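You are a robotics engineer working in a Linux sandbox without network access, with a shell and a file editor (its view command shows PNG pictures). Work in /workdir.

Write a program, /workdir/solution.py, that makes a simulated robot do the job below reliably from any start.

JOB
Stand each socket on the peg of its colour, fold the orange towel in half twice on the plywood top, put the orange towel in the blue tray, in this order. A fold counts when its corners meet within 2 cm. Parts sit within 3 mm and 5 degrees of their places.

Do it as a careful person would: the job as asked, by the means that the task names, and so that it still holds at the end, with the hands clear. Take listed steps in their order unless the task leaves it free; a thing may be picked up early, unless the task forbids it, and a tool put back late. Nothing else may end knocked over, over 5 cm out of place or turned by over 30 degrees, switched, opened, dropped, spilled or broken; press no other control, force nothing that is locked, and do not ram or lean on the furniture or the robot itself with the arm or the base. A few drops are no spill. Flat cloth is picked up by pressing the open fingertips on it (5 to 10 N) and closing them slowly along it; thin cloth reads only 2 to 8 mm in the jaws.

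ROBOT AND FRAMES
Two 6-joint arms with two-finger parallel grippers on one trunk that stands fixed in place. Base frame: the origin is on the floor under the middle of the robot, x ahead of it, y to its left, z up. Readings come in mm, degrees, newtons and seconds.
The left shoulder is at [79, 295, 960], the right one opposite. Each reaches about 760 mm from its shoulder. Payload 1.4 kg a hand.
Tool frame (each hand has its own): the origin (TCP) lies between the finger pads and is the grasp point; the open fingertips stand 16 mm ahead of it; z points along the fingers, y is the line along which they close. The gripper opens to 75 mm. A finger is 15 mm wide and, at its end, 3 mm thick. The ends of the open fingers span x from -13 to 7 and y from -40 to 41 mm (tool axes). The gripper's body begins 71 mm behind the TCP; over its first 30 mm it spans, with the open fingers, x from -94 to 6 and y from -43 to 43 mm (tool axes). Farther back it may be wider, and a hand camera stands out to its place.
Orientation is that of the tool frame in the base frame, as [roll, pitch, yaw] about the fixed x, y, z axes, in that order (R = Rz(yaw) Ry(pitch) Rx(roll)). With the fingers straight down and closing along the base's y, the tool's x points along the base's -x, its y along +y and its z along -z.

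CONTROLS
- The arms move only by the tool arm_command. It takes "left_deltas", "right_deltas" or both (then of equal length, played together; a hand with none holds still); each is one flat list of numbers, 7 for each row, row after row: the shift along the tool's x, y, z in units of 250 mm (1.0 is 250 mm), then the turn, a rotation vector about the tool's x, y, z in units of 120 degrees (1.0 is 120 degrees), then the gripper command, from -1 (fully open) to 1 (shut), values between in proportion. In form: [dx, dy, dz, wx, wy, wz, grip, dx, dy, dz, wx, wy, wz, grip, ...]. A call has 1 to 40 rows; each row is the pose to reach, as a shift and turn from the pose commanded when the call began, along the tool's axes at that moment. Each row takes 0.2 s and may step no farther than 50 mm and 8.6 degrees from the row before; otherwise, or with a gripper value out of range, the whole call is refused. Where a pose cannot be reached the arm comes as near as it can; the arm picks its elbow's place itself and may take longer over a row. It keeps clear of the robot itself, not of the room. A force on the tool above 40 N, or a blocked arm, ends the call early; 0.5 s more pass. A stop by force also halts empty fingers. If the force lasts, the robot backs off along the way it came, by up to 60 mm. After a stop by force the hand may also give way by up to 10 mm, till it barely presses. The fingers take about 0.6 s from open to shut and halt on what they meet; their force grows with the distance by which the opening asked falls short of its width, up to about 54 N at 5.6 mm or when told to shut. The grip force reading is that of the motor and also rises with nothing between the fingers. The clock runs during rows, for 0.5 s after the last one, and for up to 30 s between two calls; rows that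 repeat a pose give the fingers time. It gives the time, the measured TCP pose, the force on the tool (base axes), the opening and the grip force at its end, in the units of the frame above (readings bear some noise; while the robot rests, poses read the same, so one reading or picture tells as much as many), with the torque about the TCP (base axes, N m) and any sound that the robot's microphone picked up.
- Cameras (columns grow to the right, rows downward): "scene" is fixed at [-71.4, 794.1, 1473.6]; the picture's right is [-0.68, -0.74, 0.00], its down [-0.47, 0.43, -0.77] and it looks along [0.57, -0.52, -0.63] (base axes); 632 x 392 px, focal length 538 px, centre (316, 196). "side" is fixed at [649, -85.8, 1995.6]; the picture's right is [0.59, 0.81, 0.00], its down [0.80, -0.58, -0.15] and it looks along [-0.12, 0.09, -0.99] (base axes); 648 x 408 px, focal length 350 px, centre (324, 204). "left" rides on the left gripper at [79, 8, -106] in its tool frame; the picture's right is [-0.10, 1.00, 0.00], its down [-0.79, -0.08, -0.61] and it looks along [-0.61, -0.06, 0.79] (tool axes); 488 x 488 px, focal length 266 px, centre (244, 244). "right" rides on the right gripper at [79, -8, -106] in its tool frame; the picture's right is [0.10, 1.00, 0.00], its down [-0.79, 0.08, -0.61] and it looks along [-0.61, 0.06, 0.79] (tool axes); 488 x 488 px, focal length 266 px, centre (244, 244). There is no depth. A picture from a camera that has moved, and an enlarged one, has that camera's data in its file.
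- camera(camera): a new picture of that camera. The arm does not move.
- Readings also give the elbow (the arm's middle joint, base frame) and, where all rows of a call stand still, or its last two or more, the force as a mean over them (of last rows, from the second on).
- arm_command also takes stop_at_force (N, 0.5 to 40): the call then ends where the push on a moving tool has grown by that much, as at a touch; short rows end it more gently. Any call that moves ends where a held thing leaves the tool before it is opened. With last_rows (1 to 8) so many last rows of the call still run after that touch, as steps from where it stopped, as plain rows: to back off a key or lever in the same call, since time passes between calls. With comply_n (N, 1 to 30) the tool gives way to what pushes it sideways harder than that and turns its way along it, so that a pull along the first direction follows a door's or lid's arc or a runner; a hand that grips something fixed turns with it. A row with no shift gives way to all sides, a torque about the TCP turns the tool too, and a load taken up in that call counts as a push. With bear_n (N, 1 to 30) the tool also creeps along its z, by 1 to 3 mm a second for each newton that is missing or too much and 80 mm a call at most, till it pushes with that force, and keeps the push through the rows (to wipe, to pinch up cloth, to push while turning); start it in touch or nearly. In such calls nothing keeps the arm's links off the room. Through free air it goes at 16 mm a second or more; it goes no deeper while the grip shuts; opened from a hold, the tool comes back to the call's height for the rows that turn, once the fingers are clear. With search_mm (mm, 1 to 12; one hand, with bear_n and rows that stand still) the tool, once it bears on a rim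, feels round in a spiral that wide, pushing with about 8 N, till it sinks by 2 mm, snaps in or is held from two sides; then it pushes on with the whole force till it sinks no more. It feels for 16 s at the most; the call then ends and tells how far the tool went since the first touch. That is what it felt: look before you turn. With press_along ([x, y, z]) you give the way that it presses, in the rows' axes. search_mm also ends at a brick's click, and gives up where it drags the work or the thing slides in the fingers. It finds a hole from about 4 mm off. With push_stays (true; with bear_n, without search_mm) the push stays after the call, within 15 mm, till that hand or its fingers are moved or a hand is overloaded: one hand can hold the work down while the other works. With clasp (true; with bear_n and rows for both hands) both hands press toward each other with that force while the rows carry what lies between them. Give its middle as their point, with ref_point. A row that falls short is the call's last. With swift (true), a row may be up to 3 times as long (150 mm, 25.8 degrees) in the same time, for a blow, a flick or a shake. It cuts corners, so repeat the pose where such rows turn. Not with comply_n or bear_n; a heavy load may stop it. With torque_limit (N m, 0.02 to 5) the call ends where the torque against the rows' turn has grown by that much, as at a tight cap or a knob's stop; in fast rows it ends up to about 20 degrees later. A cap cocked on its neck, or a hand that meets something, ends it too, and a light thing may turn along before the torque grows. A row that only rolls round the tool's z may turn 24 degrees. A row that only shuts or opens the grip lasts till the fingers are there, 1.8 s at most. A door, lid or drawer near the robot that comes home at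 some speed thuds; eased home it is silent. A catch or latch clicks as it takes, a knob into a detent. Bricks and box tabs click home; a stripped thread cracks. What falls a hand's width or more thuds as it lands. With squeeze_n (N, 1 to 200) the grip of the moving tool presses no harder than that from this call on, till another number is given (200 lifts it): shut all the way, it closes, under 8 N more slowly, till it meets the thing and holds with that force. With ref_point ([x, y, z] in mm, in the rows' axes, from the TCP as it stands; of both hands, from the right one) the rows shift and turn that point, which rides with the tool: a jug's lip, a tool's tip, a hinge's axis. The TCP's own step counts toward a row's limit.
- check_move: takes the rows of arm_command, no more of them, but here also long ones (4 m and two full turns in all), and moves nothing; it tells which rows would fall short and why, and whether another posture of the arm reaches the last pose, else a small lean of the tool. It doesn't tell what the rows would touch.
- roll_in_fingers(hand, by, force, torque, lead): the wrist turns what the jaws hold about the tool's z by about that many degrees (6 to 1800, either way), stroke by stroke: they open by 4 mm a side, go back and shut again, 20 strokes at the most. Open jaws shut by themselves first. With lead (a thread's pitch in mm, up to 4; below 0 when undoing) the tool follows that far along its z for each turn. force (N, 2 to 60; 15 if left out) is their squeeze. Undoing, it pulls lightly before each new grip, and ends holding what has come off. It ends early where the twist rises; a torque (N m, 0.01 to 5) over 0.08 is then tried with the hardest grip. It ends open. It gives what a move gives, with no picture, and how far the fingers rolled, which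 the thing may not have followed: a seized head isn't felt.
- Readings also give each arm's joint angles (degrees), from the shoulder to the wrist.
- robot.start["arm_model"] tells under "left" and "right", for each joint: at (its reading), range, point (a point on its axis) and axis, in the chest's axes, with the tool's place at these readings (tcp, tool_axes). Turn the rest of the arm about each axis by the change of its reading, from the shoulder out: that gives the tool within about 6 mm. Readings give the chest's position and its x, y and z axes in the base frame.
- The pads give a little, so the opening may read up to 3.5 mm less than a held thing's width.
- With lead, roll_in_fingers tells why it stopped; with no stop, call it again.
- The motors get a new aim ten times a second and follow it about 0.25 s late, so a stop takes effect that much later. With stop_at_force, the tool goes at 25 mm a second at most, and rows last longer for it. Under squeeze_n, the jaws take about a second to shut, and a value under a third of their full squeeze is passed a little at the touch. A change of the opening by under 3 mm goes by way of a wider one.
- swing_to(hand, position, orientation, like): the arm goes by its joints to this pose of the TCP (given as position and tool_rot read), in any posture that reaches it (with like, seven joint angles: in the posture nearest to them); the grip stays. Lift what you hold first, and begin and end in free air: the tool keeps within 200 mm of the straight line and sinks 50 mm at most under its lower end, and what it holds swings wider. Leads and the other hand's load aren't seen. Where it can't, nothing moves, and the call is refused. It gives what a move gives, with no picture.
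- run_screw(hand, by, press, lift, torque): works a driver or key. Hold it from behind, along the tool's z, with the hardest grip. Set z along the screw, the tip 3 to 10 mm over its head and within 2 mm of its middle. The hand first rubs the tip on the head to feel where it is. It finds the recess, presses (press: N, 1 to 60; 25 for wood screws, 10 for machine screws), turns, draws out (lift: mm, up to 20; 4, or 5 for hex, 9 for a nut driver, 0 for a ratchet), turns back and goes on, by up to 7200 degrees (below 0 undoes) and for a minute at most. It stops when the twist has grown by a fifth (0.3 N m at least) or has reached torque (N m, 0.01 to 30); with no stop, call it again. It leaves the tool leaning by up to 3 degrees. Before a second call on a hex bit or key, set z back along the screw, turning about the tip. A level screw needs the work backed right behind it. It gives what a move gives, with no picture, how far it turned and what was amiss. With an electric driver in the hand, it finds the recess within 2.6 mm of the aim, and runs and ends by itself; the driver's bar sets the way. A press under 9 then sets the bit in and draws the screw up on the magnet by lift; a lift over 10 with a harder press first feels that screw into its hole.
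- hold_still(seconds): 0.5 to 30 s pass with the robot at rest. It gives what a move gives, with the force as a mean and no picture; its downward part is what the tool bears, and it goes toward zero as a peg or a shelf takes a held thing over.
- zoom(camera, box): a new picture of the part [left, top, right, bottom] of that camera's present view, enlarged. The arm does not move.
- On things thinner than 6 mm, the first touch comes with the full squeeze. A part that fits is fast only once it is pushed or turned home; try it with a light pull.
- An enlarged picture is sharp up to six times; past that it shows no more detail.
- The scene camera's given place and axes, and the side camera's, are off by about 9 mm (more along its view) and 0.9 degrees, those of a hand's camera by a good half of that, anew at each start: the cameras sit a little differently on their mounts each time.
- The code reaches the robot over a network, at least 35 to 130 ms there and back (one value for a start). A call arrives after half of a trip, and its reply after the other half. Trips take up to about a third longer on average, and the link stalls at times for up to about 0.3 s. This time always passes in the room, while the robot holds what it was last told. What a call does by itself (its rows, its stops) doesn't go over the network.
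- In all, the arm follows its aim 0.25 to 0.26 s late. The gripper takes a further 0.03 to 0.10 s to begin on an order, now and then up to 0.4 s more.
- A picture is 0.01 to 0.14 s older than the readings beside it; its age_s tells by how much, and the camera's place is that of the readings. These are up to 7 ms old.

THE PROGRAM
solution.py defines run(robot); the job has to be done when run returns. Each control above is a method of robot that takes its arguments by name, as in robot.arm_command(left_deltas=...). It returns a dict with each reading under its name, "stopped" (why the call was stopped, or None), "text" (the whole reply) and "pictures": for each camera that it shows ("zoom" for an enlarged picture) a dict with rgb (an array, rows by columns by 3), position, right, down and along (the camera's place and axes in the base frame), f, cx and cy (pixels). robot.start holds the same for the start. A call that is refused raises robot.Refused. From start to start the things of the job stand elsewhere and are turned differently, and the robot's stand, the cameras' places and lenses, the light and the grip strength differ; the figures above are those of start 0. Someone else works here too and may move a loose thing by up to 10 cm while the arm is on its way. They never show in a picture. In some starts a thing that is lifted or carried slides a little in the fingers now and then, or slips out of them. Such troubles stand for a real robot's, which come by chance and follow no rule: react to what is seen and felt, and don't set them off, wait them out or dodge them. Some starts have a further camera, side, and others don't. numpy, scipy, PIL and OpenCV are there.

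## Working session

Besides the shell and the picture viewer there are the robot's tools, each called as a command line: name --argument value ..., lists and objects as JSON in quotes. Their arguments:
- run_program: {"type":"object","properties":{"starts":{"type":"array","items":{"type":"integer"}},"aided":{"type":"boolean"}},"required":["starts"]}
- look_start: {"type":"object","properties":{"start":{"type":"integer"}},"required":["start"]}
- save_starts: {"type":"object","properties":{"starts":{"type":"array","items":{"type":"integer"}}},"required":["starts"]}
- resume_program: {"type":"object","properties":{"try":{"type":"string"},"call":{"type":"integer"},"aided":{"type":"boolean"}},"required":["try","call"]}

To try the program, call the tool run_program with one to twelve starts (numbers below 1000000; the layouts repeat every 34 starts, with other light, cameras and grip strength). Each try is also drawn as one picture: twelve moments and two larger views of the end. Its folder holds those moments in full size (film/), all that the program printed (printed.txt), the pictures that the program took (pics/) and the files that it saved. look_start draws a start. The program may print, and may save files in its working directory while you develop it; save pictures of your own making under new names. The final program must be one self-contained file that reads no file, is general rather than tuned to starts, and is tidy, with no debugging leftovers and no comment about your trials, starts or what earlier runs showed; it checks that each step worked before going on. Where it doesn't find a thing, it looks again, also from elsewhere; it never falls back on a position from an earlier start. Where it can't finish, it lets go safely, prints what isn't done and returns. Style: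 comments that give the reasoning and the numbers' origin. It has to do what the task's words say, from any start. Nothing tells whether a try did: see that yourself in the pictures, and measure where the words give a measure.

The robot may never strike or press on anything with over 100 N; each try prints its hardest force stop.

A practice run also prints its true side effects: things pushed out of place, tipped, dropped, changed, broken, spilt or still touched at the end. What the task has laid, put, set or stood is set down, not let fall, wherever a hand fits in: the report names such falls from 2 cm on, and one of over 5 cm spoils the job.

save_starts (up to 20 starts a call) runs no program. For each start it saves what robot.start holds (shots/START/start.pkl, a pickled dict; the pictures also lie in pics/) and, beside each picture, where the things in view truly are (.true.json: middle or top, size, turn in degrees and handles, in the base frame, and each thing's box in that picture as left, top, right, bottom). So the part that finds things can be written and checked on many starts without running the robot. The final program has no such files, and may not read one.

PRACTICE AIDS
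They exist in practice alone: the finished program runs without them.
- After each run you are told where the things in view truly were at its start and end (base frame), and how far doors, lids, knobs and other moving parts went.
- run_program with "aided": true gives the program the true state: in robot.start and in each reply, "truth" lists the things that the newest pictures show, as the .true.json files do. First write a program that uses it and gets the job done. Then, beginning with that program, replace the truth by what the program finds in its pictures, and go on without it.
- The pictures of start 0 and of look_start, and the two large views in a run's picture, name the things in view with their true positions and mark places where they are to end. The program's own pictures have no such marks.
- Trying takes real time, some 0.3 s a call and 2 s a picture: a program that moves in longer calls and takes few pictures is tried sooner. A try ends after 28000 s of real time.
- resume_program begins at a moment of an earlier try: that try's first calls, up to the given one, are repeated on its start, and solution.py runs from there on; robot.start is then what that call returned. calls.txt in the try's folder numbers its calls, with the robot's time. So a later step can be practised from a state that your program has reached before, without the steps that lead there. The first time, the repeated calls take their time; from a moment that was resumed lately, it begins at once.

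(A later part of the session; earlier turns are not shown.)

```bash
cd /workdir; mkdir -p dev view; cat > dev/summ.py <<'E'
import pickle,json,glob,os,numpy as np
for i in range(34):
    if not os.path.exists(f'shots/{i}'): continue
    s=pickle.load(open(f'shots/{i}/start.pkl','rb'))
    th={}
    for f in glob.glob(f'shots/{i}/pics/*.true.json'):
        for t in json.load(open(f))['things']: th[t['name']]=t
    print('==',i,list(s['pictures']),'chest',s['chest position'],'L',s['left_position'],'R',s['right_position'],'scene',s['pictures']['scene']['position'],s['pictures']['scene']['f'],s['pictures']['scene']['rgb'].shape,s['pictures']['left']['f'])
    for n,t in th.items():
        if 'socket' in n and 'leaflet' not in n: print('   ',n[:6],t['centre'],t['size'],t['tilt'],end=';')
    print()
    for n,t in th.items():
        if 'banded' not in n: print('   ',n,{k:v for k,v in t.items() if k not in('name','box','own_corners')})
E
python3 dev/summ.py | cut -c1-420 | head -120
```

```text
== 0 ['scene', 'right', 'left', 'side'] chest [0.1, -0.0, 960.0] L [326.5, 222.2, 984.0] R [274.5, -25.8, 959.2] scene [ -71.4  794.1 1473.6] 538.5 (392, 632, 3) 266.1
    orange [354.0, 391.0, 754.0] [22.0, 21.0, 38.0] 0;    purple [463.0, 305.0, 754.0] [22.0, 21.0, 38.0] 0;    yellow [406.0, 165.0, 754.0] [23.0, 22.0, 38.0] 0;    green  [435.0, 350.0, 754.0] [24.0, 23.0, 38.0] 0;    blue b [372.0, 215.0, 754.0] [27.0, 26.0, 38.0] 0;    red ba [399.0, 481.0, 754.0] [31.0, 29.0, 38.0] 0;    white  [436.0, 412.0, 754.0] [33.0, 32.0, 38.0] 0;
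    orange towel {'centre': [530.0, -35.0, 736.0], 'corners': [[710.0, -200.0, 736.0], [664.0, 167.0, 736.0], [350.0, 129.0, 736.0], [395.0, -238.0, 736.0]], 'top_z': 749.0, 'lies_open': 0.99}
    plywood top {'top': [580.0, -20.0, 735.0], 'size': [1240.0, 520.0], 'yaw': -90.0}
    blue tray {'top': [621.0, -439.0, 739.0], 'size': [256.0, 246.0], 'yaw': -87.0}
    socket set leaflet {'centre': [705.0, 391.0, 868.0], 'size': [420.0, 193.0, 265.0], 'yaw': -89.0, 'tilt': 0, 'foot_top_z': [735.0, 1000.0]}
== 1 ['scene', 'right', 'left', 'side'] chest [0.1, -0.1, 959.8] L [231.6, 607.4, 959.8] R [273.2, 3.0, 960.1] scene [ 373.3 -847.9 1467.5] 440.4 (392, 632, 3) 266.1
    orange [438.0, 337.0, 754.0] [22.0, 21.0, 38.0] 0;    purple [406.0, 266.0, 754.0] [22.0, 21.0, 38.0] 0;    yellow [514.0, 394.0, 754.0] [23.0, 22.0, 38.0] 0;    green  [535.0, 225.0, 754.0] [24.0, 23.0, 38.0] 0;    blue b [474.0, 550.0, 754.0] [27.0, 26.0, 38.0] 0;    red ba [522.0, 310.0, 754.0] [31.0, 29.0, 38.0] 0;    white  [530.0, 502.0, 754.0] [33.0, 32.0, 38.0] 0;
    orange towel {'centre': [580.0, 15.0, 736.0], 'corners': [[760.0, -150.0, 736.0], [714.0, 217.0, 736.0], [400.0, 179.0, 736.0], [445.0, -188.0, 736.0]], 'top_z': 749.0, 'lies_open': 0.99}
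    plywood top {'top': [630.0, 30.0, 735.0], 'size': [1240.0, 520.0], 'yaw': -90.0}
    blue tray {'top': [576.0, -365.0, 739.0], 'size': [256.0, 246.0], 'yaw': -92.0}
== 2 ['scene', 'right', 'left', 'side'] chest [0.0, 0.0, 960.0] L [260.3, 587.2, 959.9] R [268.4, -61.0, 958.7] scene [ 756.6  807.4 1558.8] 344.7 (392, 632, 3) 266.1
    orange [388.0, 375.0, 754.0] [22.0, 21.0, 38.0] 0;    purple [527.0, 425.0, 754.0] [22.0, 21.0, 38.0] 0;    yellow [383.0, 291.0, 754.0] [23.0, 22.0, 38.0] 0;    green  [458.0, 490.0, 754.0] [24.0, 23.0, 38.0] 0;    blue b [427.0, 203.0, 754.0] [27.0, 26.0, 38.0] 0;    red ba [462.0, 424.0, 754.0] [31.0, 29.0, 38.0] 0;    white  [469.0, 318.0, 754.0] [33.0, 32.0, 38.0] 0;
    orange towel {'centre': [563.0, 11.0, 736.0], 'corners': [[744.0, -154.0, 736.0], [697.0, 214.0, 736.0], [383.0, 175.0, 736.0], [428.0, -192.0, 736.0]], 'top_z': 750.0, 'lies_open': 0.99}
    plywood top {'top': [630.0, 30.0, 735.0], 'size': [1240.0, 520.0], 'yaw': -90.0}
    blue tray {'top': [523.0, -377.0, 739.0], 'size': [256.0, 246.0], 'yaw': -92.0}
== 3 ['scene', 'right', 'left', 'side'] chest [-0.1, 0.1, 960.0] L [194.0, 521.2, 1008.1] R [270.5, -31.0, 959.9] scene [ 542.1  751.2 1661.3] 341.0 (392, 632, 3) 266.1
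    orange [325.0, 280.0, 754.0] [22.0, 21.0, 38.0] 0;    purple [420.0, 410.0, 754.0] [22.0, 21.0, 38.0] 0;    yellow [353.0, 348.0, 754.0] [23.0, 22.0, 38.0] 0;    green  [430.0, 209.0, 754.0] [24.0, 23.0, 38.0] 0;    blue b [347.0, 504.0, 754.0] [27.0, 26.0, 38.0] 0;    red ba [337.0, 167.0, 754.0] [31.0, 29.0, 38.0] 0;    white  [443.0, 497.0, 754.0] [33.0, 32.0, 38.0] 0;
    orange towel {'centre': [480.0, -35.0, 736.0], 'corners': [[660.0, -200.0, 736.0], [614.0, 167.0, 736.0], [300.0, 129.0, 736.0], [345.0, -238.0, 736.0]], 'top_z': 749.0, 'lies_open': 0.99}
    plywood top {'top': [530.0, -20.0, 735.0], 'size': [1240.0, 520.0], 'yaw': -90.0}
    blue tray {'top': [501.0, -416.0, 739.0], 'size': [256.0, 246.0], 'yaw': -107.0}
== 4 ['scene', 'right', 'left', 'side'] chest [-0.0, 0.2, 960.0] L [257.1, 589.4, 958.9] R [272.8, -36.1, 985.3] scene [ 182.2  649.8 1735.4] 442.5 (392, 632, 3) 266.1
    orange [489.0, 423.0, 754.0] [22.0, 21.0, 38.0] 0;    purple [463.0, 214.0, 754.0] [22.0, 21.0, 38.0] 0;    yellow [515.0, 231.0, 754.0] [23.0, 22.0, 38.0] 0;    green  [427.0, 420.0, 754.0] [24.0, 23.0, 38.0] 0;    blue b [504.0, 360.0, 754.0] [27.0, 26.0, 38.0] 0;    red ba [505.0, 489.0, 754.0] [31.0, 29.0, 38.0] 0;    white  [417.0, 343.0, 754.0] [33.0, 32.0, 38.0] 0;
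    orange towel {'centre': [580.0, 15.0, 736.0], 'corners': [[760.0, -150.0, 736.0], [714.0, 218.0, 736.0], [400.0, 179.0, 736.0], [445.0, -188.0, 736.0]], 'top_z': 749.0, 'lies_open': 0.99}
    plywood top {'top': [630.0, 30.0, 735.0], 'size': [1240.0, 520.0], 'yaw': -90.0}
    blue tray {'top': [571.0, -385.0, 739.0], 'size': [256.0, 246.0], 'yaw': -104.0}
== 5 ['scene', 'right', 'left', 'side'] chest [-0.1, -0.1, 960.0] L [351.5, 230.2, 958.5] R [323.2, -88.8, 959.1] scene [  63.2  818.6 1478. ] 448.1 (392, 632, 3) 266.1
    orange [442.0, 241.0, 754.0] [22.0, 21.0, 38.0] 0;    purple [446.0, 399.0, 754.0] [22.0, 21.0, 38.0] 0;    yellow [395.0, 208.0, 754.0] [23.0, 22.0, 38.0] 0;    green  [573.0, 497.0, 754.0] [24.0, 23.0, 38.0] 0;    blue b [449.0, 168.0, 754.0] [27.0, 26.0, 38.0] 0;    red ba [382.0, 436.0, 754.0] [31.0, 29.0, 38.0] 0;    white  [443.0, 499.0, 754.0] [33.0, 32.0, 38.0] 0;
    orange towel {'centre': [530.0, -35.0, 736.0], 'corners': [[710.0, -200.0, 736.0], [664.0, 168.0, 736.0], [350.0, 129.0, 736.0], [395.0, -238.0, 736.0]], 'top_z': 749.0, 'lies_open': 0.99}
    plywood top {'top': [580.0, -20.0, 735.0], 'size': [1240.0, 520.0], 'yaw': -90.0}
    blue tray {'centre': [564.0, -414.0, 750.0], 'size': [270.0, 260.0, 30.0], 'yaw': -75.0, 'tilt': 0, 'foot_top_z': [735.0, 765.0]}
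    socket set leaflet {'centre': [715.0, 392.0, 868.0], 'size': [420.0, 193.0, 265.0], 'yaw': -91.0, 'tilt': 0, 'foot_top_z': [735.0, 1000.0]}
== 6 ['scene', 'right', 'left', 'side'] chest [-0.0, -0.1, 959.9] L [307.5, 543.9, 960.9] R [267.3, -63.0, 959.2] scene [ 251.1  571.9 1778. ] 440.7 (392, 632, 3) 266.1
    orange [476.0, 207.0, 754.0] [22.0, 21.0, 38.0] 0;    purple [467.0, 310.0, 754.0] [22.0, 21.0, 38.0] 0;    yellow [485.0, 260.0, 754.0] [23.0, 22.0, 38.0] 0;    green  [551.0, 442.0, 754.0] [24.0, 23.0, 38.0] 0;    blue b [402.0, 256.0, 754.0] [27.0, 26.0, 38.0] 0;    red ba [530.0, 131.0, 754.0] [31.0, 29.0, 38.0] 0;    white  [433.0, 120.0, 754.0] [33.0, 32.0, 38.0] 0;
    orange towel {'centre': [580.0, -85.0, 736.0], 'corners': [[760.0, -250.0, 736.0], [714.0, 118.0, 736.0], [400.0, 79.0, 736.0], [445.0, -288.0, 736.0]], 'top_z': 749.0, 'lies_open': 0.99}
    plywood top {'top': [630.0, -70.0, 735.0], 'size': [1240.0, 520.0], 'yaw': -90.0}
    blue tray {'top': [539.0, -454.0, 739.0], 'size': [256.0, 246.0], 'yaw': -90.0}
== 7 ['scene', 'right', 'left', 'side'] chest [0.0, 0.2, 960.0] L [338.8, 202.1, 959.1] R [319.0, -97.6, 959.4] scene [-151.   698.6 1968.1] 538.5 (392, 632, 3) 266.1
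    orange [367.0, 231.0, 754.0] [22.0, 21.0, 38.0] 0;    purple [397.0, 293.0, 754.0] [22.0, 21.0, 38.0] 0;    yellow [439.0, 382.0, 754.0] [23.0, 22.0, 38.0] 0;    green  [494.0, 340.0, 754.0] [24.0, 23.0, 38.0] 0;    blue b [416.0, 119.0, 754.0] [27.0, 26.0, 38.0] 0;    red ba [466.0, 200.0, 754.0] [31.0, 29.0, 38.0] 0;    white  [499.0, 432.0, 754.0] [33.0, 32.0, 38.0] 0;
    orange towel {'centre': [530.0, -135.0, 736.0], 'corners': [[710.0, -300.0, 736.0], [664.0, 68.0, 736.0], [350.0, 29.0, 736.0], [395.0, -338.0, 736.0]], 'top_z': 749.0, 'lies_open': 0.99}
    plywood top {'top': [580.0, -120.0, 735.0], 'size': [1240.0, 520.0], 'yaw': -90.0}
    blue tray {'top': [545.0, -523.0, 739.0], 'size': [256.0, 246.0], 'yaw': -106.0}
    socket set leaflet {'centre': [691.0, 292.0, 868.0], 'size': [420.0, 193.0, 265.0], 'yaw': -91.0, 'tilt': 0, 'foot_top_z': [735.0, 1000.0]}
== 8 ['scene', 'right', 'left', 'side'] chest [-0.1, 0.1, 959.9] L [361.2, 294.0, 959.2] R [322.7, -93.7, 959.9] scene [-422.  1070.4 2103.5] 538.5 (392, 632, 3) 266.1
    orange [468.0, 206.0, 754.0] [22.0, 21.0, 38.0] 0;    purple [366.0, 360.0, 754.0] [22.0, 21.0, 38.0] 0;    yellow [374.0, 275.0, 754.0] [23.0, 22.0, 38.0] 0;    green  [470.0, 267.0, 754.0] [24.0, 23.0, 38.0] 0;    blue b [414.0, 361.0, 754.0] [27.0, 26.0, 38.0] 0;    red ba [475.0, 484.0, 754.0] [31.0, 29.0, 38.0] 0;    white  [414.0, 189.0, 754.0] [33.0, 32.0, 38.0] 0;
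    orange towel {'centre': [530.0, -35.0, 736.0], 'corners': [[710.0, -200.0, 736.0], [664.0, 167.0, 736.0], [350.0, 129.0, 736.0], [395.0, -238.0, 736.0]], 'top_z': 749.0, 'lies_open': 0.99}
    plywood top {'top': [580.0, -20.0, 735.0], 'size': [1240.0, 520.0], 'yaw': -90.0}
    blue tray {'top': [635.0, -409.0, 739.0], 'size': [256.0, 246.0], 'yaw': -102.0}
    socket set leaflet {'centre': [734.0, 385.0, 868.0], 'size': [420.0, 193.0, 265.0], 'yaw': -90.0, 'tilt': 0, 'foot_top_z': [735.0, 1000.0]}
== 9 ['scene', 'right', 'left', 'side'] chest [0.1, -0.1, 960.0] L [291.8, 367.2, 958.2] R [273.1, 33.1, 959.9] scene [ -59.2  917.1 1429. ] 538.5 (392, 632, 3) 266.1
    orange [365.0, 467.0, 754.0] [22.0, 21.0, 38.0] 0;    purple [314.0, 493.0, 754.0] [22.0, 21.0, 38.0] 0;    yellow [301.0, 263.0, 754.0] [23.0, 22.0, 38.0] 0;    green  [419.0, 459.0, 754.0] [24.0, 23.0, 38.0] 0;    blue b [416.0, 274.0, 754.0] [27.0, 26.0, 38.0] 0;    red ba [313.0, 361.0, 754.0] [31.0, 29.0, 38.0] 0;    white  [350.0, 581.0, 754.0] [33.0, 32.0, 38.0] 0;
    orange towel {'centre': [480.0, 65.0, 736.0], 'corners': [[660.0, -100.0, 736.0], [614.0, 267.0, 736.0], [300.0, 229.0, 736.0], [345.0, -138.0, 736.0]], 'top_z': 749.0, 'lies_open': 0.99}
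    plywood top {'top': [530.0, 80.0, 735.0], 'size': [1240.0, 520.0], 'yaw': -90.0}
    blue tray {'top': [501.0, -339.0, 739.0], 'size': [256.0, 246.0], 'yaw': -64.0}
    socket set leaflet {'centre': [684.0, 485.0, 868.0], 'size': [420.0, 193.0, 265.0], 'yaw': -90.0, 'tilt': 0, 'foot_top_z': [735.0, 1000.0]}
== 10 ['scene', 'right', 'left', 'side'] chest [0.0, -0.1, 960.1] L [208.5, 514.9, 999.1] R [272.6, -36.4, 959.0] scene [ 461.8  654.4 1733.9] 329.3 (392, 632, 3) 266.1
    orange [400.0, 396.0, 754.0] [22.0, 21.0, 38.0] 0;    purple [472.0, 356.0, 754.0] [22.0, 21.0, 38.0] 0;    yellow [467.0, 302.0, 754.0] [23.0, 22.0, 38.0] 0;    green  [496.0, 251.0, 754.0] [24.0, 23.0, 38.0] 0;    blue b [421.0, 354.0, 754.0] [27.0, 26.0, 38.0] 0;    red ba [355.0, 494.0, 754.0] [31.0, 29.0, 38.0] 0;    white  [556.0, 492.0, 754.0] [33.0, 32.0, 38.0] 0;
    orange towel {'centre': [530.0, -35.0, 736.0], 'corners': [[710.0, -200.0, 736.0], [664.0, 167.0, 736.0], [350.0, 129.0, 736.0], [395.0, -238.0, 736.0]], 'top_z': 749.0, 'lies_open': 0.99}
    plywood top {'top': [580.0, -20.0, 735.0], 'size': [1240.0, 520.0], 'yaw': -90.0}
    blue tray {'top': [536.0, -414.0, 739.0], 'size': [256.0, 246.0], 'yaw': -92.0}
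== 11 ['scene', 'right', 'left', 'side'] chest [-0.1, 0.2, 959.8] L [291.7, 345.5, 1019.4] R [274.7, -18.2, 958.6] scene [-161.2  924.9 1904.2] 538.5 (392, 632, 3) 266.1
    orange [264.0, 437.0, 754.0] [22.0, 21.0, 38.0] 0;    purple [367.0, 566.0, 754.0] [22.0, 21.0, 38.0] 0;    yellow [350.0, 451.0, 754.0] [23.0, 22.0, 38.0] 0;    green  [311.0, 475.0, 754.0] [24.0, 23.0, 38.0] 0;    blue b [291.0, 226.0, 754.0] [27.0, 26.0, 38.0] 0;    red ba [343.0, 384.0, 754.0] [31.0, 29.0, 38.0] 0;    white  [350.0, 245.0, 754.0] [33.0, 32.0, 38.0] 0;
    orange towel {'centre': [430.0, 15.0, 736.0], 'corners': [[610.0, -150.0, 736.0], [564.0, 217.0, 736.0], [250.0, 179.0, 736.0], [295.0, -188.0, 736.0]], 'top_z': 749.0, 'lies_open': 0.99}
    plywood top {'top': [480.0, 30.0, 735.0], 'size': [1240.0, 520.0], 'yaw': -90.0}
    blue tray {'centre': [409.0, -361.0, 750.0], 'size': [270.0, 260.0, 30.0], 'yaw': -92.0, 'tilt': 0, 'foot_top_z': [735.0, 765.0]}
    socket set leaflet {'centre': [624.0, 443.0, 868.0], 'size': [420.0, 193.0, 265.0], 'yaw': -91.0, 'tilt': 0, 'foot_top_z': [735.0, 1000.0]}
== 12 ['scene', 'right', 'left', 'side'] chest [0.1, 0.0, 959.7] L [254.6, 590.5, 959.4] R [263.3, -51.0, 960.1] scene [ 433.   982.1 1504.8] 421.6 (392, 632, 3) 266.1
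    orange [371.0, 387.0, 754.0] [22.0, 21.0, 38.0] 0;    purple [487.0, 313.0, 754.0] [22.0, 21.0, 38.0] 0;    yellow [390.0, 483.0, 754.0] [23.0, 22.0, 38.0] 0;    green  [440.0, 357.0, 754.0] [24.0, 23.0, 38.0] 0;    blue b [425.0, 417.0, 754.0] [27.0, 26.0, 38.0] 0;    red ba [396.0, 276.0, 754.0] [31.0, 29.0, 38.0] 0;    white  [395.0, 178.0, 754.0] [33.0, 32.0, 38.0] 0;
    orange towel {'centre': [530.0, -35.0, 736.0], 'corners': [[710.0, -200.0, 736.0], [664.0, 167.0, 736.0], [350.0, 129.0, 736.0], [395.0, -238.0, 736.0]], 'top_z': 749.0, 'lies_open': 0.99}
    plywood top {'top': [580.0, -20.0, 735.0], 'size': [1240.0, 520.0], 'yaw': -90.0}
    blue tray {'top': [628.0, -422.0, 739.0], 'size': [256.0, 246.0], 'yaw': -109.0}
== 13 ['scene', 'right', 'left', 'side'] chest [0.0, -0.1, 960.1] L [266.5, 459.2, 956.3] R [294.7, -156.2, 1017.2] scene [ 617.3  818.  1434.1] 387.4 (392, 632, 3) 266.1
    orange [316.0, 132.0, 754.0] [22.0, 21.0, 38.0] 0;    purple [464.0, 455.0, 754.0] [22.0, 21.0, 38.0] 0;    yellow [396.0, 67.0, 754.0] [23.0, 22.0, 38.0] 0;    green  [347.0, 277.0, 754.0] [24.0, 23.0, 38.0] 0;    blue b [299.0, 283.0, 754.0] [27.0, 26.0, 38.0] 0;    red ba [345.0, 206.0, 754.0] [31.0, 29.0, 38.0] 0;    white  [416.0, 125.0, 754.0] [33.0, 32.0, 38.0] 0;
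    orange towel {'centre': [480.0, -135.0, 736.0], 'corners': [[660.0, -300.0, 736.0], [614.0, 67.0, 736.0], [300.0, 29.0, 736.0], [344.0, -338.0, 736.0]], 'top_z': 749.0, 'lies_open': 0.99}
    plywood top {'top': [530.0, -120.0, 735.0], 'size': [1240.0, 520.0], 'yaw': -90.0}
    blue tray {'top': [463.0, -527.0, 739.0], 'size': [256.0, 246.0], 'yaw': -103.0}
== 14 ['scene', 'right', 'left', 'side'] chest [-0.1, 0.0, 960.1] L [354.6, 173.9, 959.5] R [324.0, -78.3, 959.2] scene [ 278.2  786.9 1506.4] 416.0 (392, 632, 3) 266.1
    orange [444.0, 333.0, 754.0] [22.0, 21.0, 38.0] 0;    purple [408.0, 106.0, 754.0] [22.0, 21.0, 38.0] 0;    yellow [469.0, 260.0, 754.0] [23.0, 22.0, 38.0] 0;    green  [478.0, 411.0, 754.0] [24.0, 23.0, 38.0] 0;    blue b [453.0, 165.0, 754.0] [27.0, 26.0, 38.0] 0;    red ba [384.0, 347.0, 754.0] [31.0, 29.0, 38.0] 0;    white  [366.0, 176.0, 754.0] [33.0, 32.0, 38.0] 0;
    orange towel {'centre': [530.0, -85.0, 736.0], 'corners': [[710.0, -250.0, 736.0], [664.0, 118.0, 736.0], [350.0, 79.0, 736.0], [395.0, -288.0, 736.0]], 'top_z': 749.0, 'lies_open': 0.99}
    plywood top {'top': [580.0, -70.0, 735.0], 'size': [1240.0, 520.0], 'yaw': -90.0}
    blue tray {'top': [531.0, -452.0, 739.0], 'size': [256.0, 246.0], 'yaw': -84.0}
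    socket set leaflet {'centre': [734.0, 335.0, 868.0], 'size': [420.0, 193.0, 265.0], 'yaw': -90.0, 'tilt': 0, 'foot_top_z': [735.0, 1000.0]}
== 15 ['scene', 'right', 'left', 'side'] chest [0.1, -0.1, 960.1] L [291.4, 161.7, 978.7] R [317.1, -101.0, 959.8] scene [-175.  1380.6 1816. ] 538.5 (392, 632, 3) 266.1
    orange [375.0, 100.0, 754.0] [22.0, 21.0, 38.0] 0;    purple [406.0, 336.0, 754.0] [22.0, 21.0, 38.0] 0;    yellow [376.0, 149.0, 754.0] [23.0, 22.0, 38.0] 0;    green  [432.0, 279.0, 754.0] [24.0, 23.0, 38.0] 0;    blue b [473.0, 156.0, 754.0] [27.0, 26.0, 38.0] 0;    red ba [391.0, 218.0, 754.0] [31.0, 29.0, 38.0] 0;    white  [440.0, 475.0, 754.0] [33.0, 32.0, 38.0] 0;
    orange towel {'centre': [530.0, -85.0, 736.0], 'corners': [[710.0, -250.0, 736.0], [664.0, 118.0, 736.0], [350.0, 79.0, 736.0], [395.0, -288.0, 736.0]], 'top_z': 749.0, 'lies_open': 0.99}
    plywood top {'top': [580.0, -70.0, 735.0], 'size': [1240.0, 520.0], 'yaw': -90.0}
    blue tray {'top': [484.0, -467.0, 739.0], 'size': [256.0, 246.0], 'yaw': -91.0}
== 16 ['scene', 'right', 'left', 'side'] chest [-0.0, 0.2, 960.1] L [194.2, 519.6, 993.0] R [271.5, 2.3, 960.3] scene [ 614.2  897.8 1474.2] 390.3 (392, 632, 3) 266.1
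    orange [403.0, 542.0, 754.0] [22.0, 21.0, 38.0] 0;    purple [349.0, 279.0, 754.0] [22.0, 21.0, 38.0] 0;    yellow [431.0, 261.0, 754.0] [23.0, 22.0, 38.0] 0;    green  [397.0, 182.0, 754.0] [24.0, 23.0, 38.0] 0;    blue b [371.0, 365.0, 754.0] [27.0, 26.0, 38.0] 0;    red ba [426.0, 435.0, 754.0] [31.0, 29.0, 38.0] 0;    white  [471.0, 511.0, 754.0] [33.0, 32.0, 38.0] 0;
    orange towel {'centre': [480.0, -35.0, 736.0], 'corners': [[660.0, -200.0, 736.0], [614.0, 167.0, 736.0], [300.0, 129.0, 736.0], [345.0, -238.0, 736.0]], 'top_z': 749.0, 'lies_open': 0.99}
    plywood top {'top': [530.0, -20.0, 735.0], 'size': [1240.0, 520.0], 'yaw': -90.0}
    blue tray {'top': [516.0, -402.0, 739.0], 'size': [256.0, 246.0], 'yaw': -79.0}
== 17 ['scene', 'right', 'left', 'side'] chest [0.0, -0.0, 959.9] L [301.4, 258.1, 998.1] R [272.4, -3.5, 960.2] scene [-374.3 1404.6 1872.5] 538.5 (392, 632, 3) 266.1
    orange [473.0, 525.0, 754.0] [22.0, 21.0, 38.0] 0;    purple [368.0, 272.0, 754.0] [22.0, 21.0, 38.0] 0;    yellow [446.0, 249.0, 754.0] [23.0, 22.0, 38.0] 0;    green  [361.0, 319.0, 754.0] [24.0, 23.0, 38.0] 0;    blue b [385.0, 456.0, 754.0] [27.0, 26.0, 38.0] 0;    red ba [515.0, 585.0, 754.0] [31.0, 29.0, 38.0] 0;    white  [426.0, 384.0, 754.0] [33.0, 32.0, 38.0] 0;
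    orange towel {'centre': [530.0, 15.0, 736.0], 'corners': [[710.0, -150.0, 736.0], [664.0, 217.0, 736.0], [350.0, 179.0, 736.0], [395.0, -188.0, 736.0]], 'top_z': 749.0, 'lies_open': 0.99}
    plywood top {'top': [580.0, 30.0, 735.0], 'size': [1240.0, 520.0], 'yaw': -90.0}
    blue tray {'top': [595.0, -376.0, 739.0], 'size': [256.0, 246.0], 'yaw': -99.0}
== 18 ['scene', 'right', 'left', 'side'] chest [-0.0, 0.0, 960.1] L [296.4, 264.1, 1013.1] R [272.3, -41.1, 958.5] scene [  43.4  899.5 1470.2] 462.5 (392, 632, 3) 266.1
    orange [429.0, 282.0, 754.0] [22.0, 21.0, 38.0] 0;    purple [360.0, 333.0, 754.0] [22.0, 21.0, 38.0] 0;    yellow [304.0, 321.0, 754.0] [23.0, 22.0, 38.0] 0;    green  [302.0, 479.0, 754.0] [24.0, 23.0, 38.0] 0;    blue b [356.0, 289.0, 754.0] [27.0, 26.0, 38.0] 0;    red ba [378.0, 431.0, 754.0] [31.0, 29.0, 38.0] 0;    white  [375.0, 487.0, 754.0] [33.0, 32.0, 38.0] 0;
    orange towel {'centre': [480.0, 15.0, 736.0], 'corners': [[660.0, -150.0, 736.0], [614.0, 217.0, 736.0], [300.0, 179.0, 736.0], [345.0, -188.0, 736.0]], 'top_z': 749.0, 'lies_open': 0.99}
    plywood top {'top': [530.0, 30.0, 735.0], 'size': [1240.0, 520.0], 'yaw': -90.0}
    blue tray {'top': [587.0, -355.0, 739.0], 'size': [256.0, 246.0], 'yaw': -70.0}
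== 19 ['scene', 'right', 'left', 'side'] chest [0.1, 0.1, 960.0] L [318.4, 235.8, 958.2] R [272.8, -36.3, 959.1] scene [ -68.6 1195.2 1591.6] 538.5 (392, 632, 3) 266.1
    orange [301.0, 406.0, 754.0] [22.0, 21.0, 38.0] 0;    purple [318.0, 279.0, 754.0] [22.0, 21.0, 38.0] 0;    yellow [340.0, 511.0, 754.0] [23.0, 22.0, 38.0] 0;    green  [345.0, 337.0, 754.0] [24.0, 23.0, 38.0] 0;    blue b [282.0, 189.0, 754.0] [27.0, 26.0, 38.0] 0;    red ba [276.0, 352.0, 754.0] [31.0, 29.0, 38.0] 0;    white  [368.0, 222.0, 754.0] [33.0, 32.0, 38.0] 0;
    orange towel {'centre': [430.0, -35.0, 736.0], 'corners': [[610.0, -200.0, 736.0], [564.0, 167.0, 736.0], [250.0, 129.0, 736.0], [295.0, -238.0, 736.0]], 'top_z': 749.0, 'lies_open': 0.99}
    plywood top {'top': [480.0, -20.0, 735.0], 'size': [1240.0, 520.0], 'yaw': -90.0}
    blue tray {'top': [478.0, -423.0, 739.0], 'size': [256.0, 246.0], 'yaw': -86.0}
    socket set leaflet {'centre': [621.0, 391.0, 868.0], 'size': [420.0, 193.0, 265.0], 'yaw': -92.0, 'tilt': 0, 'foot_top_z': [735.0, 1000.0]}
== 20 ['scene', 'right', 'left', 'side'] chest [0.1, -0.2, 960.0] L [336.9, 211.3, 958.9] R [324.6, -85.5, 959.8] scene [-319.8 1913.1 2067.5] 538.5 (392, 632, 3) 266.1
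    orange [276.0, 151.0, 754.0] [22.0, 21.0, 38.0] 0;    purple [359.0, 266.0, 754.0] [22.0, 21.0, 38.0] 0;    yellow [256.0, 216.0, 754.0] [23.0, 22.0, 38.0] 0;    green  [484.0, 496.0, 754.0] [24.0, 23.0, 38.0] 0;    blue b [330.0, 210.0, 754.0] [27.0, 26.0, 38.0] 0;    red ba [339.0, 362.0, 754.0] [31.0, 29.0, 38.0] 0;    white  [276.0, 372.0, 754.0] [33.0, 32.0, 38.0] 0;
    orange towel {'centre': [430.0, -35.0, 736.0], 'corners': [[610.0, -200.0, 736.0], [564.0, 167.0, 736.0], [250.0, 129.0, 736.0], [295.0, -238.0, 736.0]], 'top_z': 749.0, 'lies_open': 0.99}
    plywood top {'top': [480.0, -20.0, 735.0], 'size': [1240.0, 520.0], 'yaw': -90.0}
    blue tray {'centre': [484.0, -432.0, 750.0], 'size': [270.0, 260.0, 30.0], 'yaw': -82.0, 'tilt': 0, 'foot_top_z': [735.0, 765.0]}
    socket set leaflet {'centre': [634.0, 385.0, 868.0], 'size': [420.0, 193.0, 265.0], 'yaw': -90.0, 'tilt': 0, 'foot_top_z': [735.0, 1000.0]}
== 21 ['scene', 'right', 'left', 'side'] chest [0.0, -0.2, 960.2] L [331.8, 280.5, 958.6] R [273.2, -12.7, 960.6] scene [  29.7  958.7 1952.9] 534.7 (392, 632, 3) 266.1
    orange [457.0, 336.0, 754.0] [22.0, 21.0, 38.0] 0;    purple [360.0, 496.0, 754.0] [22.0, 21.0, 38.0] 0;    yellow [373.0, 261.0, 754.0] [23.0, 22.0, 38.0] 0;    green  [429.0, 522.0, 754.0] [24.0, 23.0, 38.0] 0;    blue b [376.0, 372.0, 754.0] [27.0, 26.0, 38.0] 0;    red ba [371.0, 314.0, 754.0] [31.0, 29.0, 38.0] 0;    white  [534.0, 548.0, 754.0] [33.0, 32.0, 38.0] 0;
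    orange towel {'centre': [530.0, 15.0, 736.0], 'corners': [[710.0, -150.0, 736.0], [664.0, 217.0, 736.0], [350.0, 179.0, 736.0], [395.0, -188.0, 736.0]], 'top_z': 749.0, 'lies_open': 0.99}
    plywood top {'top': [580.0, 30.0, 735.0], 'size': [1240.0, 520.0], 'yaw': -90.0}
    blue tray {'top': [579.0, -394.0, 739.0], 'size': [256.0, 246.0], 'yaw': -95.0}
    socket set leaflet {'centre': [724.0, 439.0, 868.0], 'size': [420.0, 193.0, 265.0], 'yaw': -92.0, 'tilt': 0, 'foot_top_z': [735.0, 1000.0]}
```

```bash
cd /workdir; cat > dev/mont.py <<'E'
import pickle,sys,cv2,numpy as np
cam=sys.argv[1]; ids=eval(sys.argv[2]); cols=int(sys.argv[3])
ims=[]
for i in ids:
    s=pickle.load(open(f'shots/{i}/start.pkl','rb'))
    im=s['pictures'][cam]['rgb'][:,:,::-1].copy()
    cv2.putText(im,str(i),(5,25),0,0.9,(0,255,255),2)
    ims.append(im)
while len(ims)%cols: ims.append(ims[0]*0)
cv2.imwrite(sys.argv[4],np.vstack([np.hstack(ims[i:i+cols]) for i in range(0,len(ims),cols)]))
E
python3 dev/mont.py scene "range(1,13)" 3 view/m1.png; python3 dev/mont.py side "range(1,13)" 3 view/m2.png; python3 dev/summ.py | grep -E "plywood|==" | tail -24 | cut -c1-200
```

```text
== 22 ['scene', 'right', 'left', 'side'] chest [-0.0, -0.0, 960.0] L [309.3, 243.0, 958.2] R [265.7, -57.8, 959.6] scene [ 132.8  690.3 1656.1] 363.8 (392, 632, 3) 266.1
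    plywood top {'top': [530.0, -70.0, 735.0], 'size': [1240.0, 520.0], 'yaw': -90.0}
== 23 ['scene', 'right', 'left', 'side'] chest [0.0, 0.0, 959.9] L [342.3, 287.1, 984.3] R [275.4, -23.9, 959.2] scene [-422.1 1439.  1864. ] 538.5 (392, 632, 3) 266.1
    plywood top {'top': [530.0, 30.0, 735.0], 'size': [1240.0, 520.0], 'yaw': -90.0}
== 24 ['scene', 'right', 'left', 'side'] chest [0.2, -0.1, 960.1] L [286.1, 571.1, 959.6] R [268.1, -52.6, 959.8] scene [ 542.3  610.7 1809. ] 349.0 (392, 632, 3) 266.1
    plywood top {'top': [580.0, -70.0, 735.0], 'size': [1240.0, 520.0], 'yaw': -90.0}
== 25 ['scene', 'right', 'left', 'side'] chest [0.1, -0.1, 960.2] L [282.2, 348.9, 958.4] R [269.2, 35.9, 960.5] scene [-582.4 1245.2 1975.5] 538.5 (392, 632, 3) 266.1
    plywood top {'top': [480.0, 30.0, 735.0], 'size': [1240.0, 520.0], 'yaw': -90.0}
== 26 ['scene', 'right', 'left', 'side'] chest [0.1, 0.1, 960.1] L [240.7, 488.2, 985.9] R [266.3, -55.1, 959.6] scene [ 543.   704.8 1687.9] 349.0 (392, 632, 3) 266.1
    plywood top {'top': [580.0, -70.0, 735.0], 'size': [1240.0, 520.0], 'yaw': -90.0}
== 27 ['scene', 'right', 'left', 'side'] chest [-0.1, -0.1, 960.1] L [244.8, 483.2, 958.7] R [268.4, -58.4, 959.2] scene [ 771.1 1117.7 1623.1] 532.0 (392, 632, 3) 266.1
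    plywood top {'top': [630.0, -70.0, 735.0], 'size': [1240.0, 520.0], 'yaw': -90.0}
== 28 ['scene', 'right', 'left', 'side'] chest [0.0, 0.2, 960.0] L [246.7, 485.3, 957.0] R [267.2, -63.2, 959.8] scene [ 571.2  875.3 1965. ] 477.5 (392, 632, 3) 266.1
    plywood top {'top': [580.0, -120.0, 735.0], 'size': [1240.0, 520.0], 'yaw': -90.0}
== 29 ['scene', 'right', 'left', 'side'] chest [-0.0, 0.0, 960.0] L [318.6, 233.3, 992.6] R [273.2, -38.1, 959.7] scene [  89.8  594.6 1797.9] 344.2 (392, 632, 3) 266.1
    plywood top {'top': [480.0, -20.0, 735.0], 'size': [1240.0, 520.0], 'yaw': -90.0}
== 30 ['scene', 'right', 'left', 'side'] chest [0.0, -0.2, 959.9] L [230.1, 496.2, 992.1] R [270.3, -49.1, 998.6] scene [ 462.6  777.5 1639.2] 352.7 (392, 632, 3) 266.1
    plywood top {'top': [630.0, -70.0, 735.0], 'size': [1240.0, 520.0], 'yaw': -90.0}
== 31 ['scene', 'right', 'left', 'side'] chest [-0.1, -0.1, 959.9] L [300.3, 144.6, 1025.0] R [307.7, -128.6, 959.6] scene [ -86.6  951.6 1698.1] 538.5 (392, 632, 3) 266.1
    plywood top {'top': [580.0, -120.0, 735.0], 'size': [1240.0, 520.0], 'yaw': -90.0}
== 32 ['scene', 'right', 'left', 'side'] chest [0.1, 0.1, 960.0] L [315.2, 239.1, 1005.2] R [318.8, -81.5, 959.7] scene [  78.7 1103.6 1762.9] 538.5 (392, 632, 3) 266.1
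    plywood top {'top': [530.0, -20.0, 735.0], 'size': [1240.0, 520.0], 'yaw': -90.0}
== 33 ['scene', 'right', 'left', 'side'] chest [0.0, -0.1, 959.9] L [315.4, 285.3, 959.0] R [272.8, 4.0, 960.3] scene [ 667.9  851.9 1598.6] 355.2 (392, 632, 3) 266.1
    plywood top {'top': [580.0, 30.0, 735.0], 'size': [1240.0, 520.0], 'yaw': -90.0}
```

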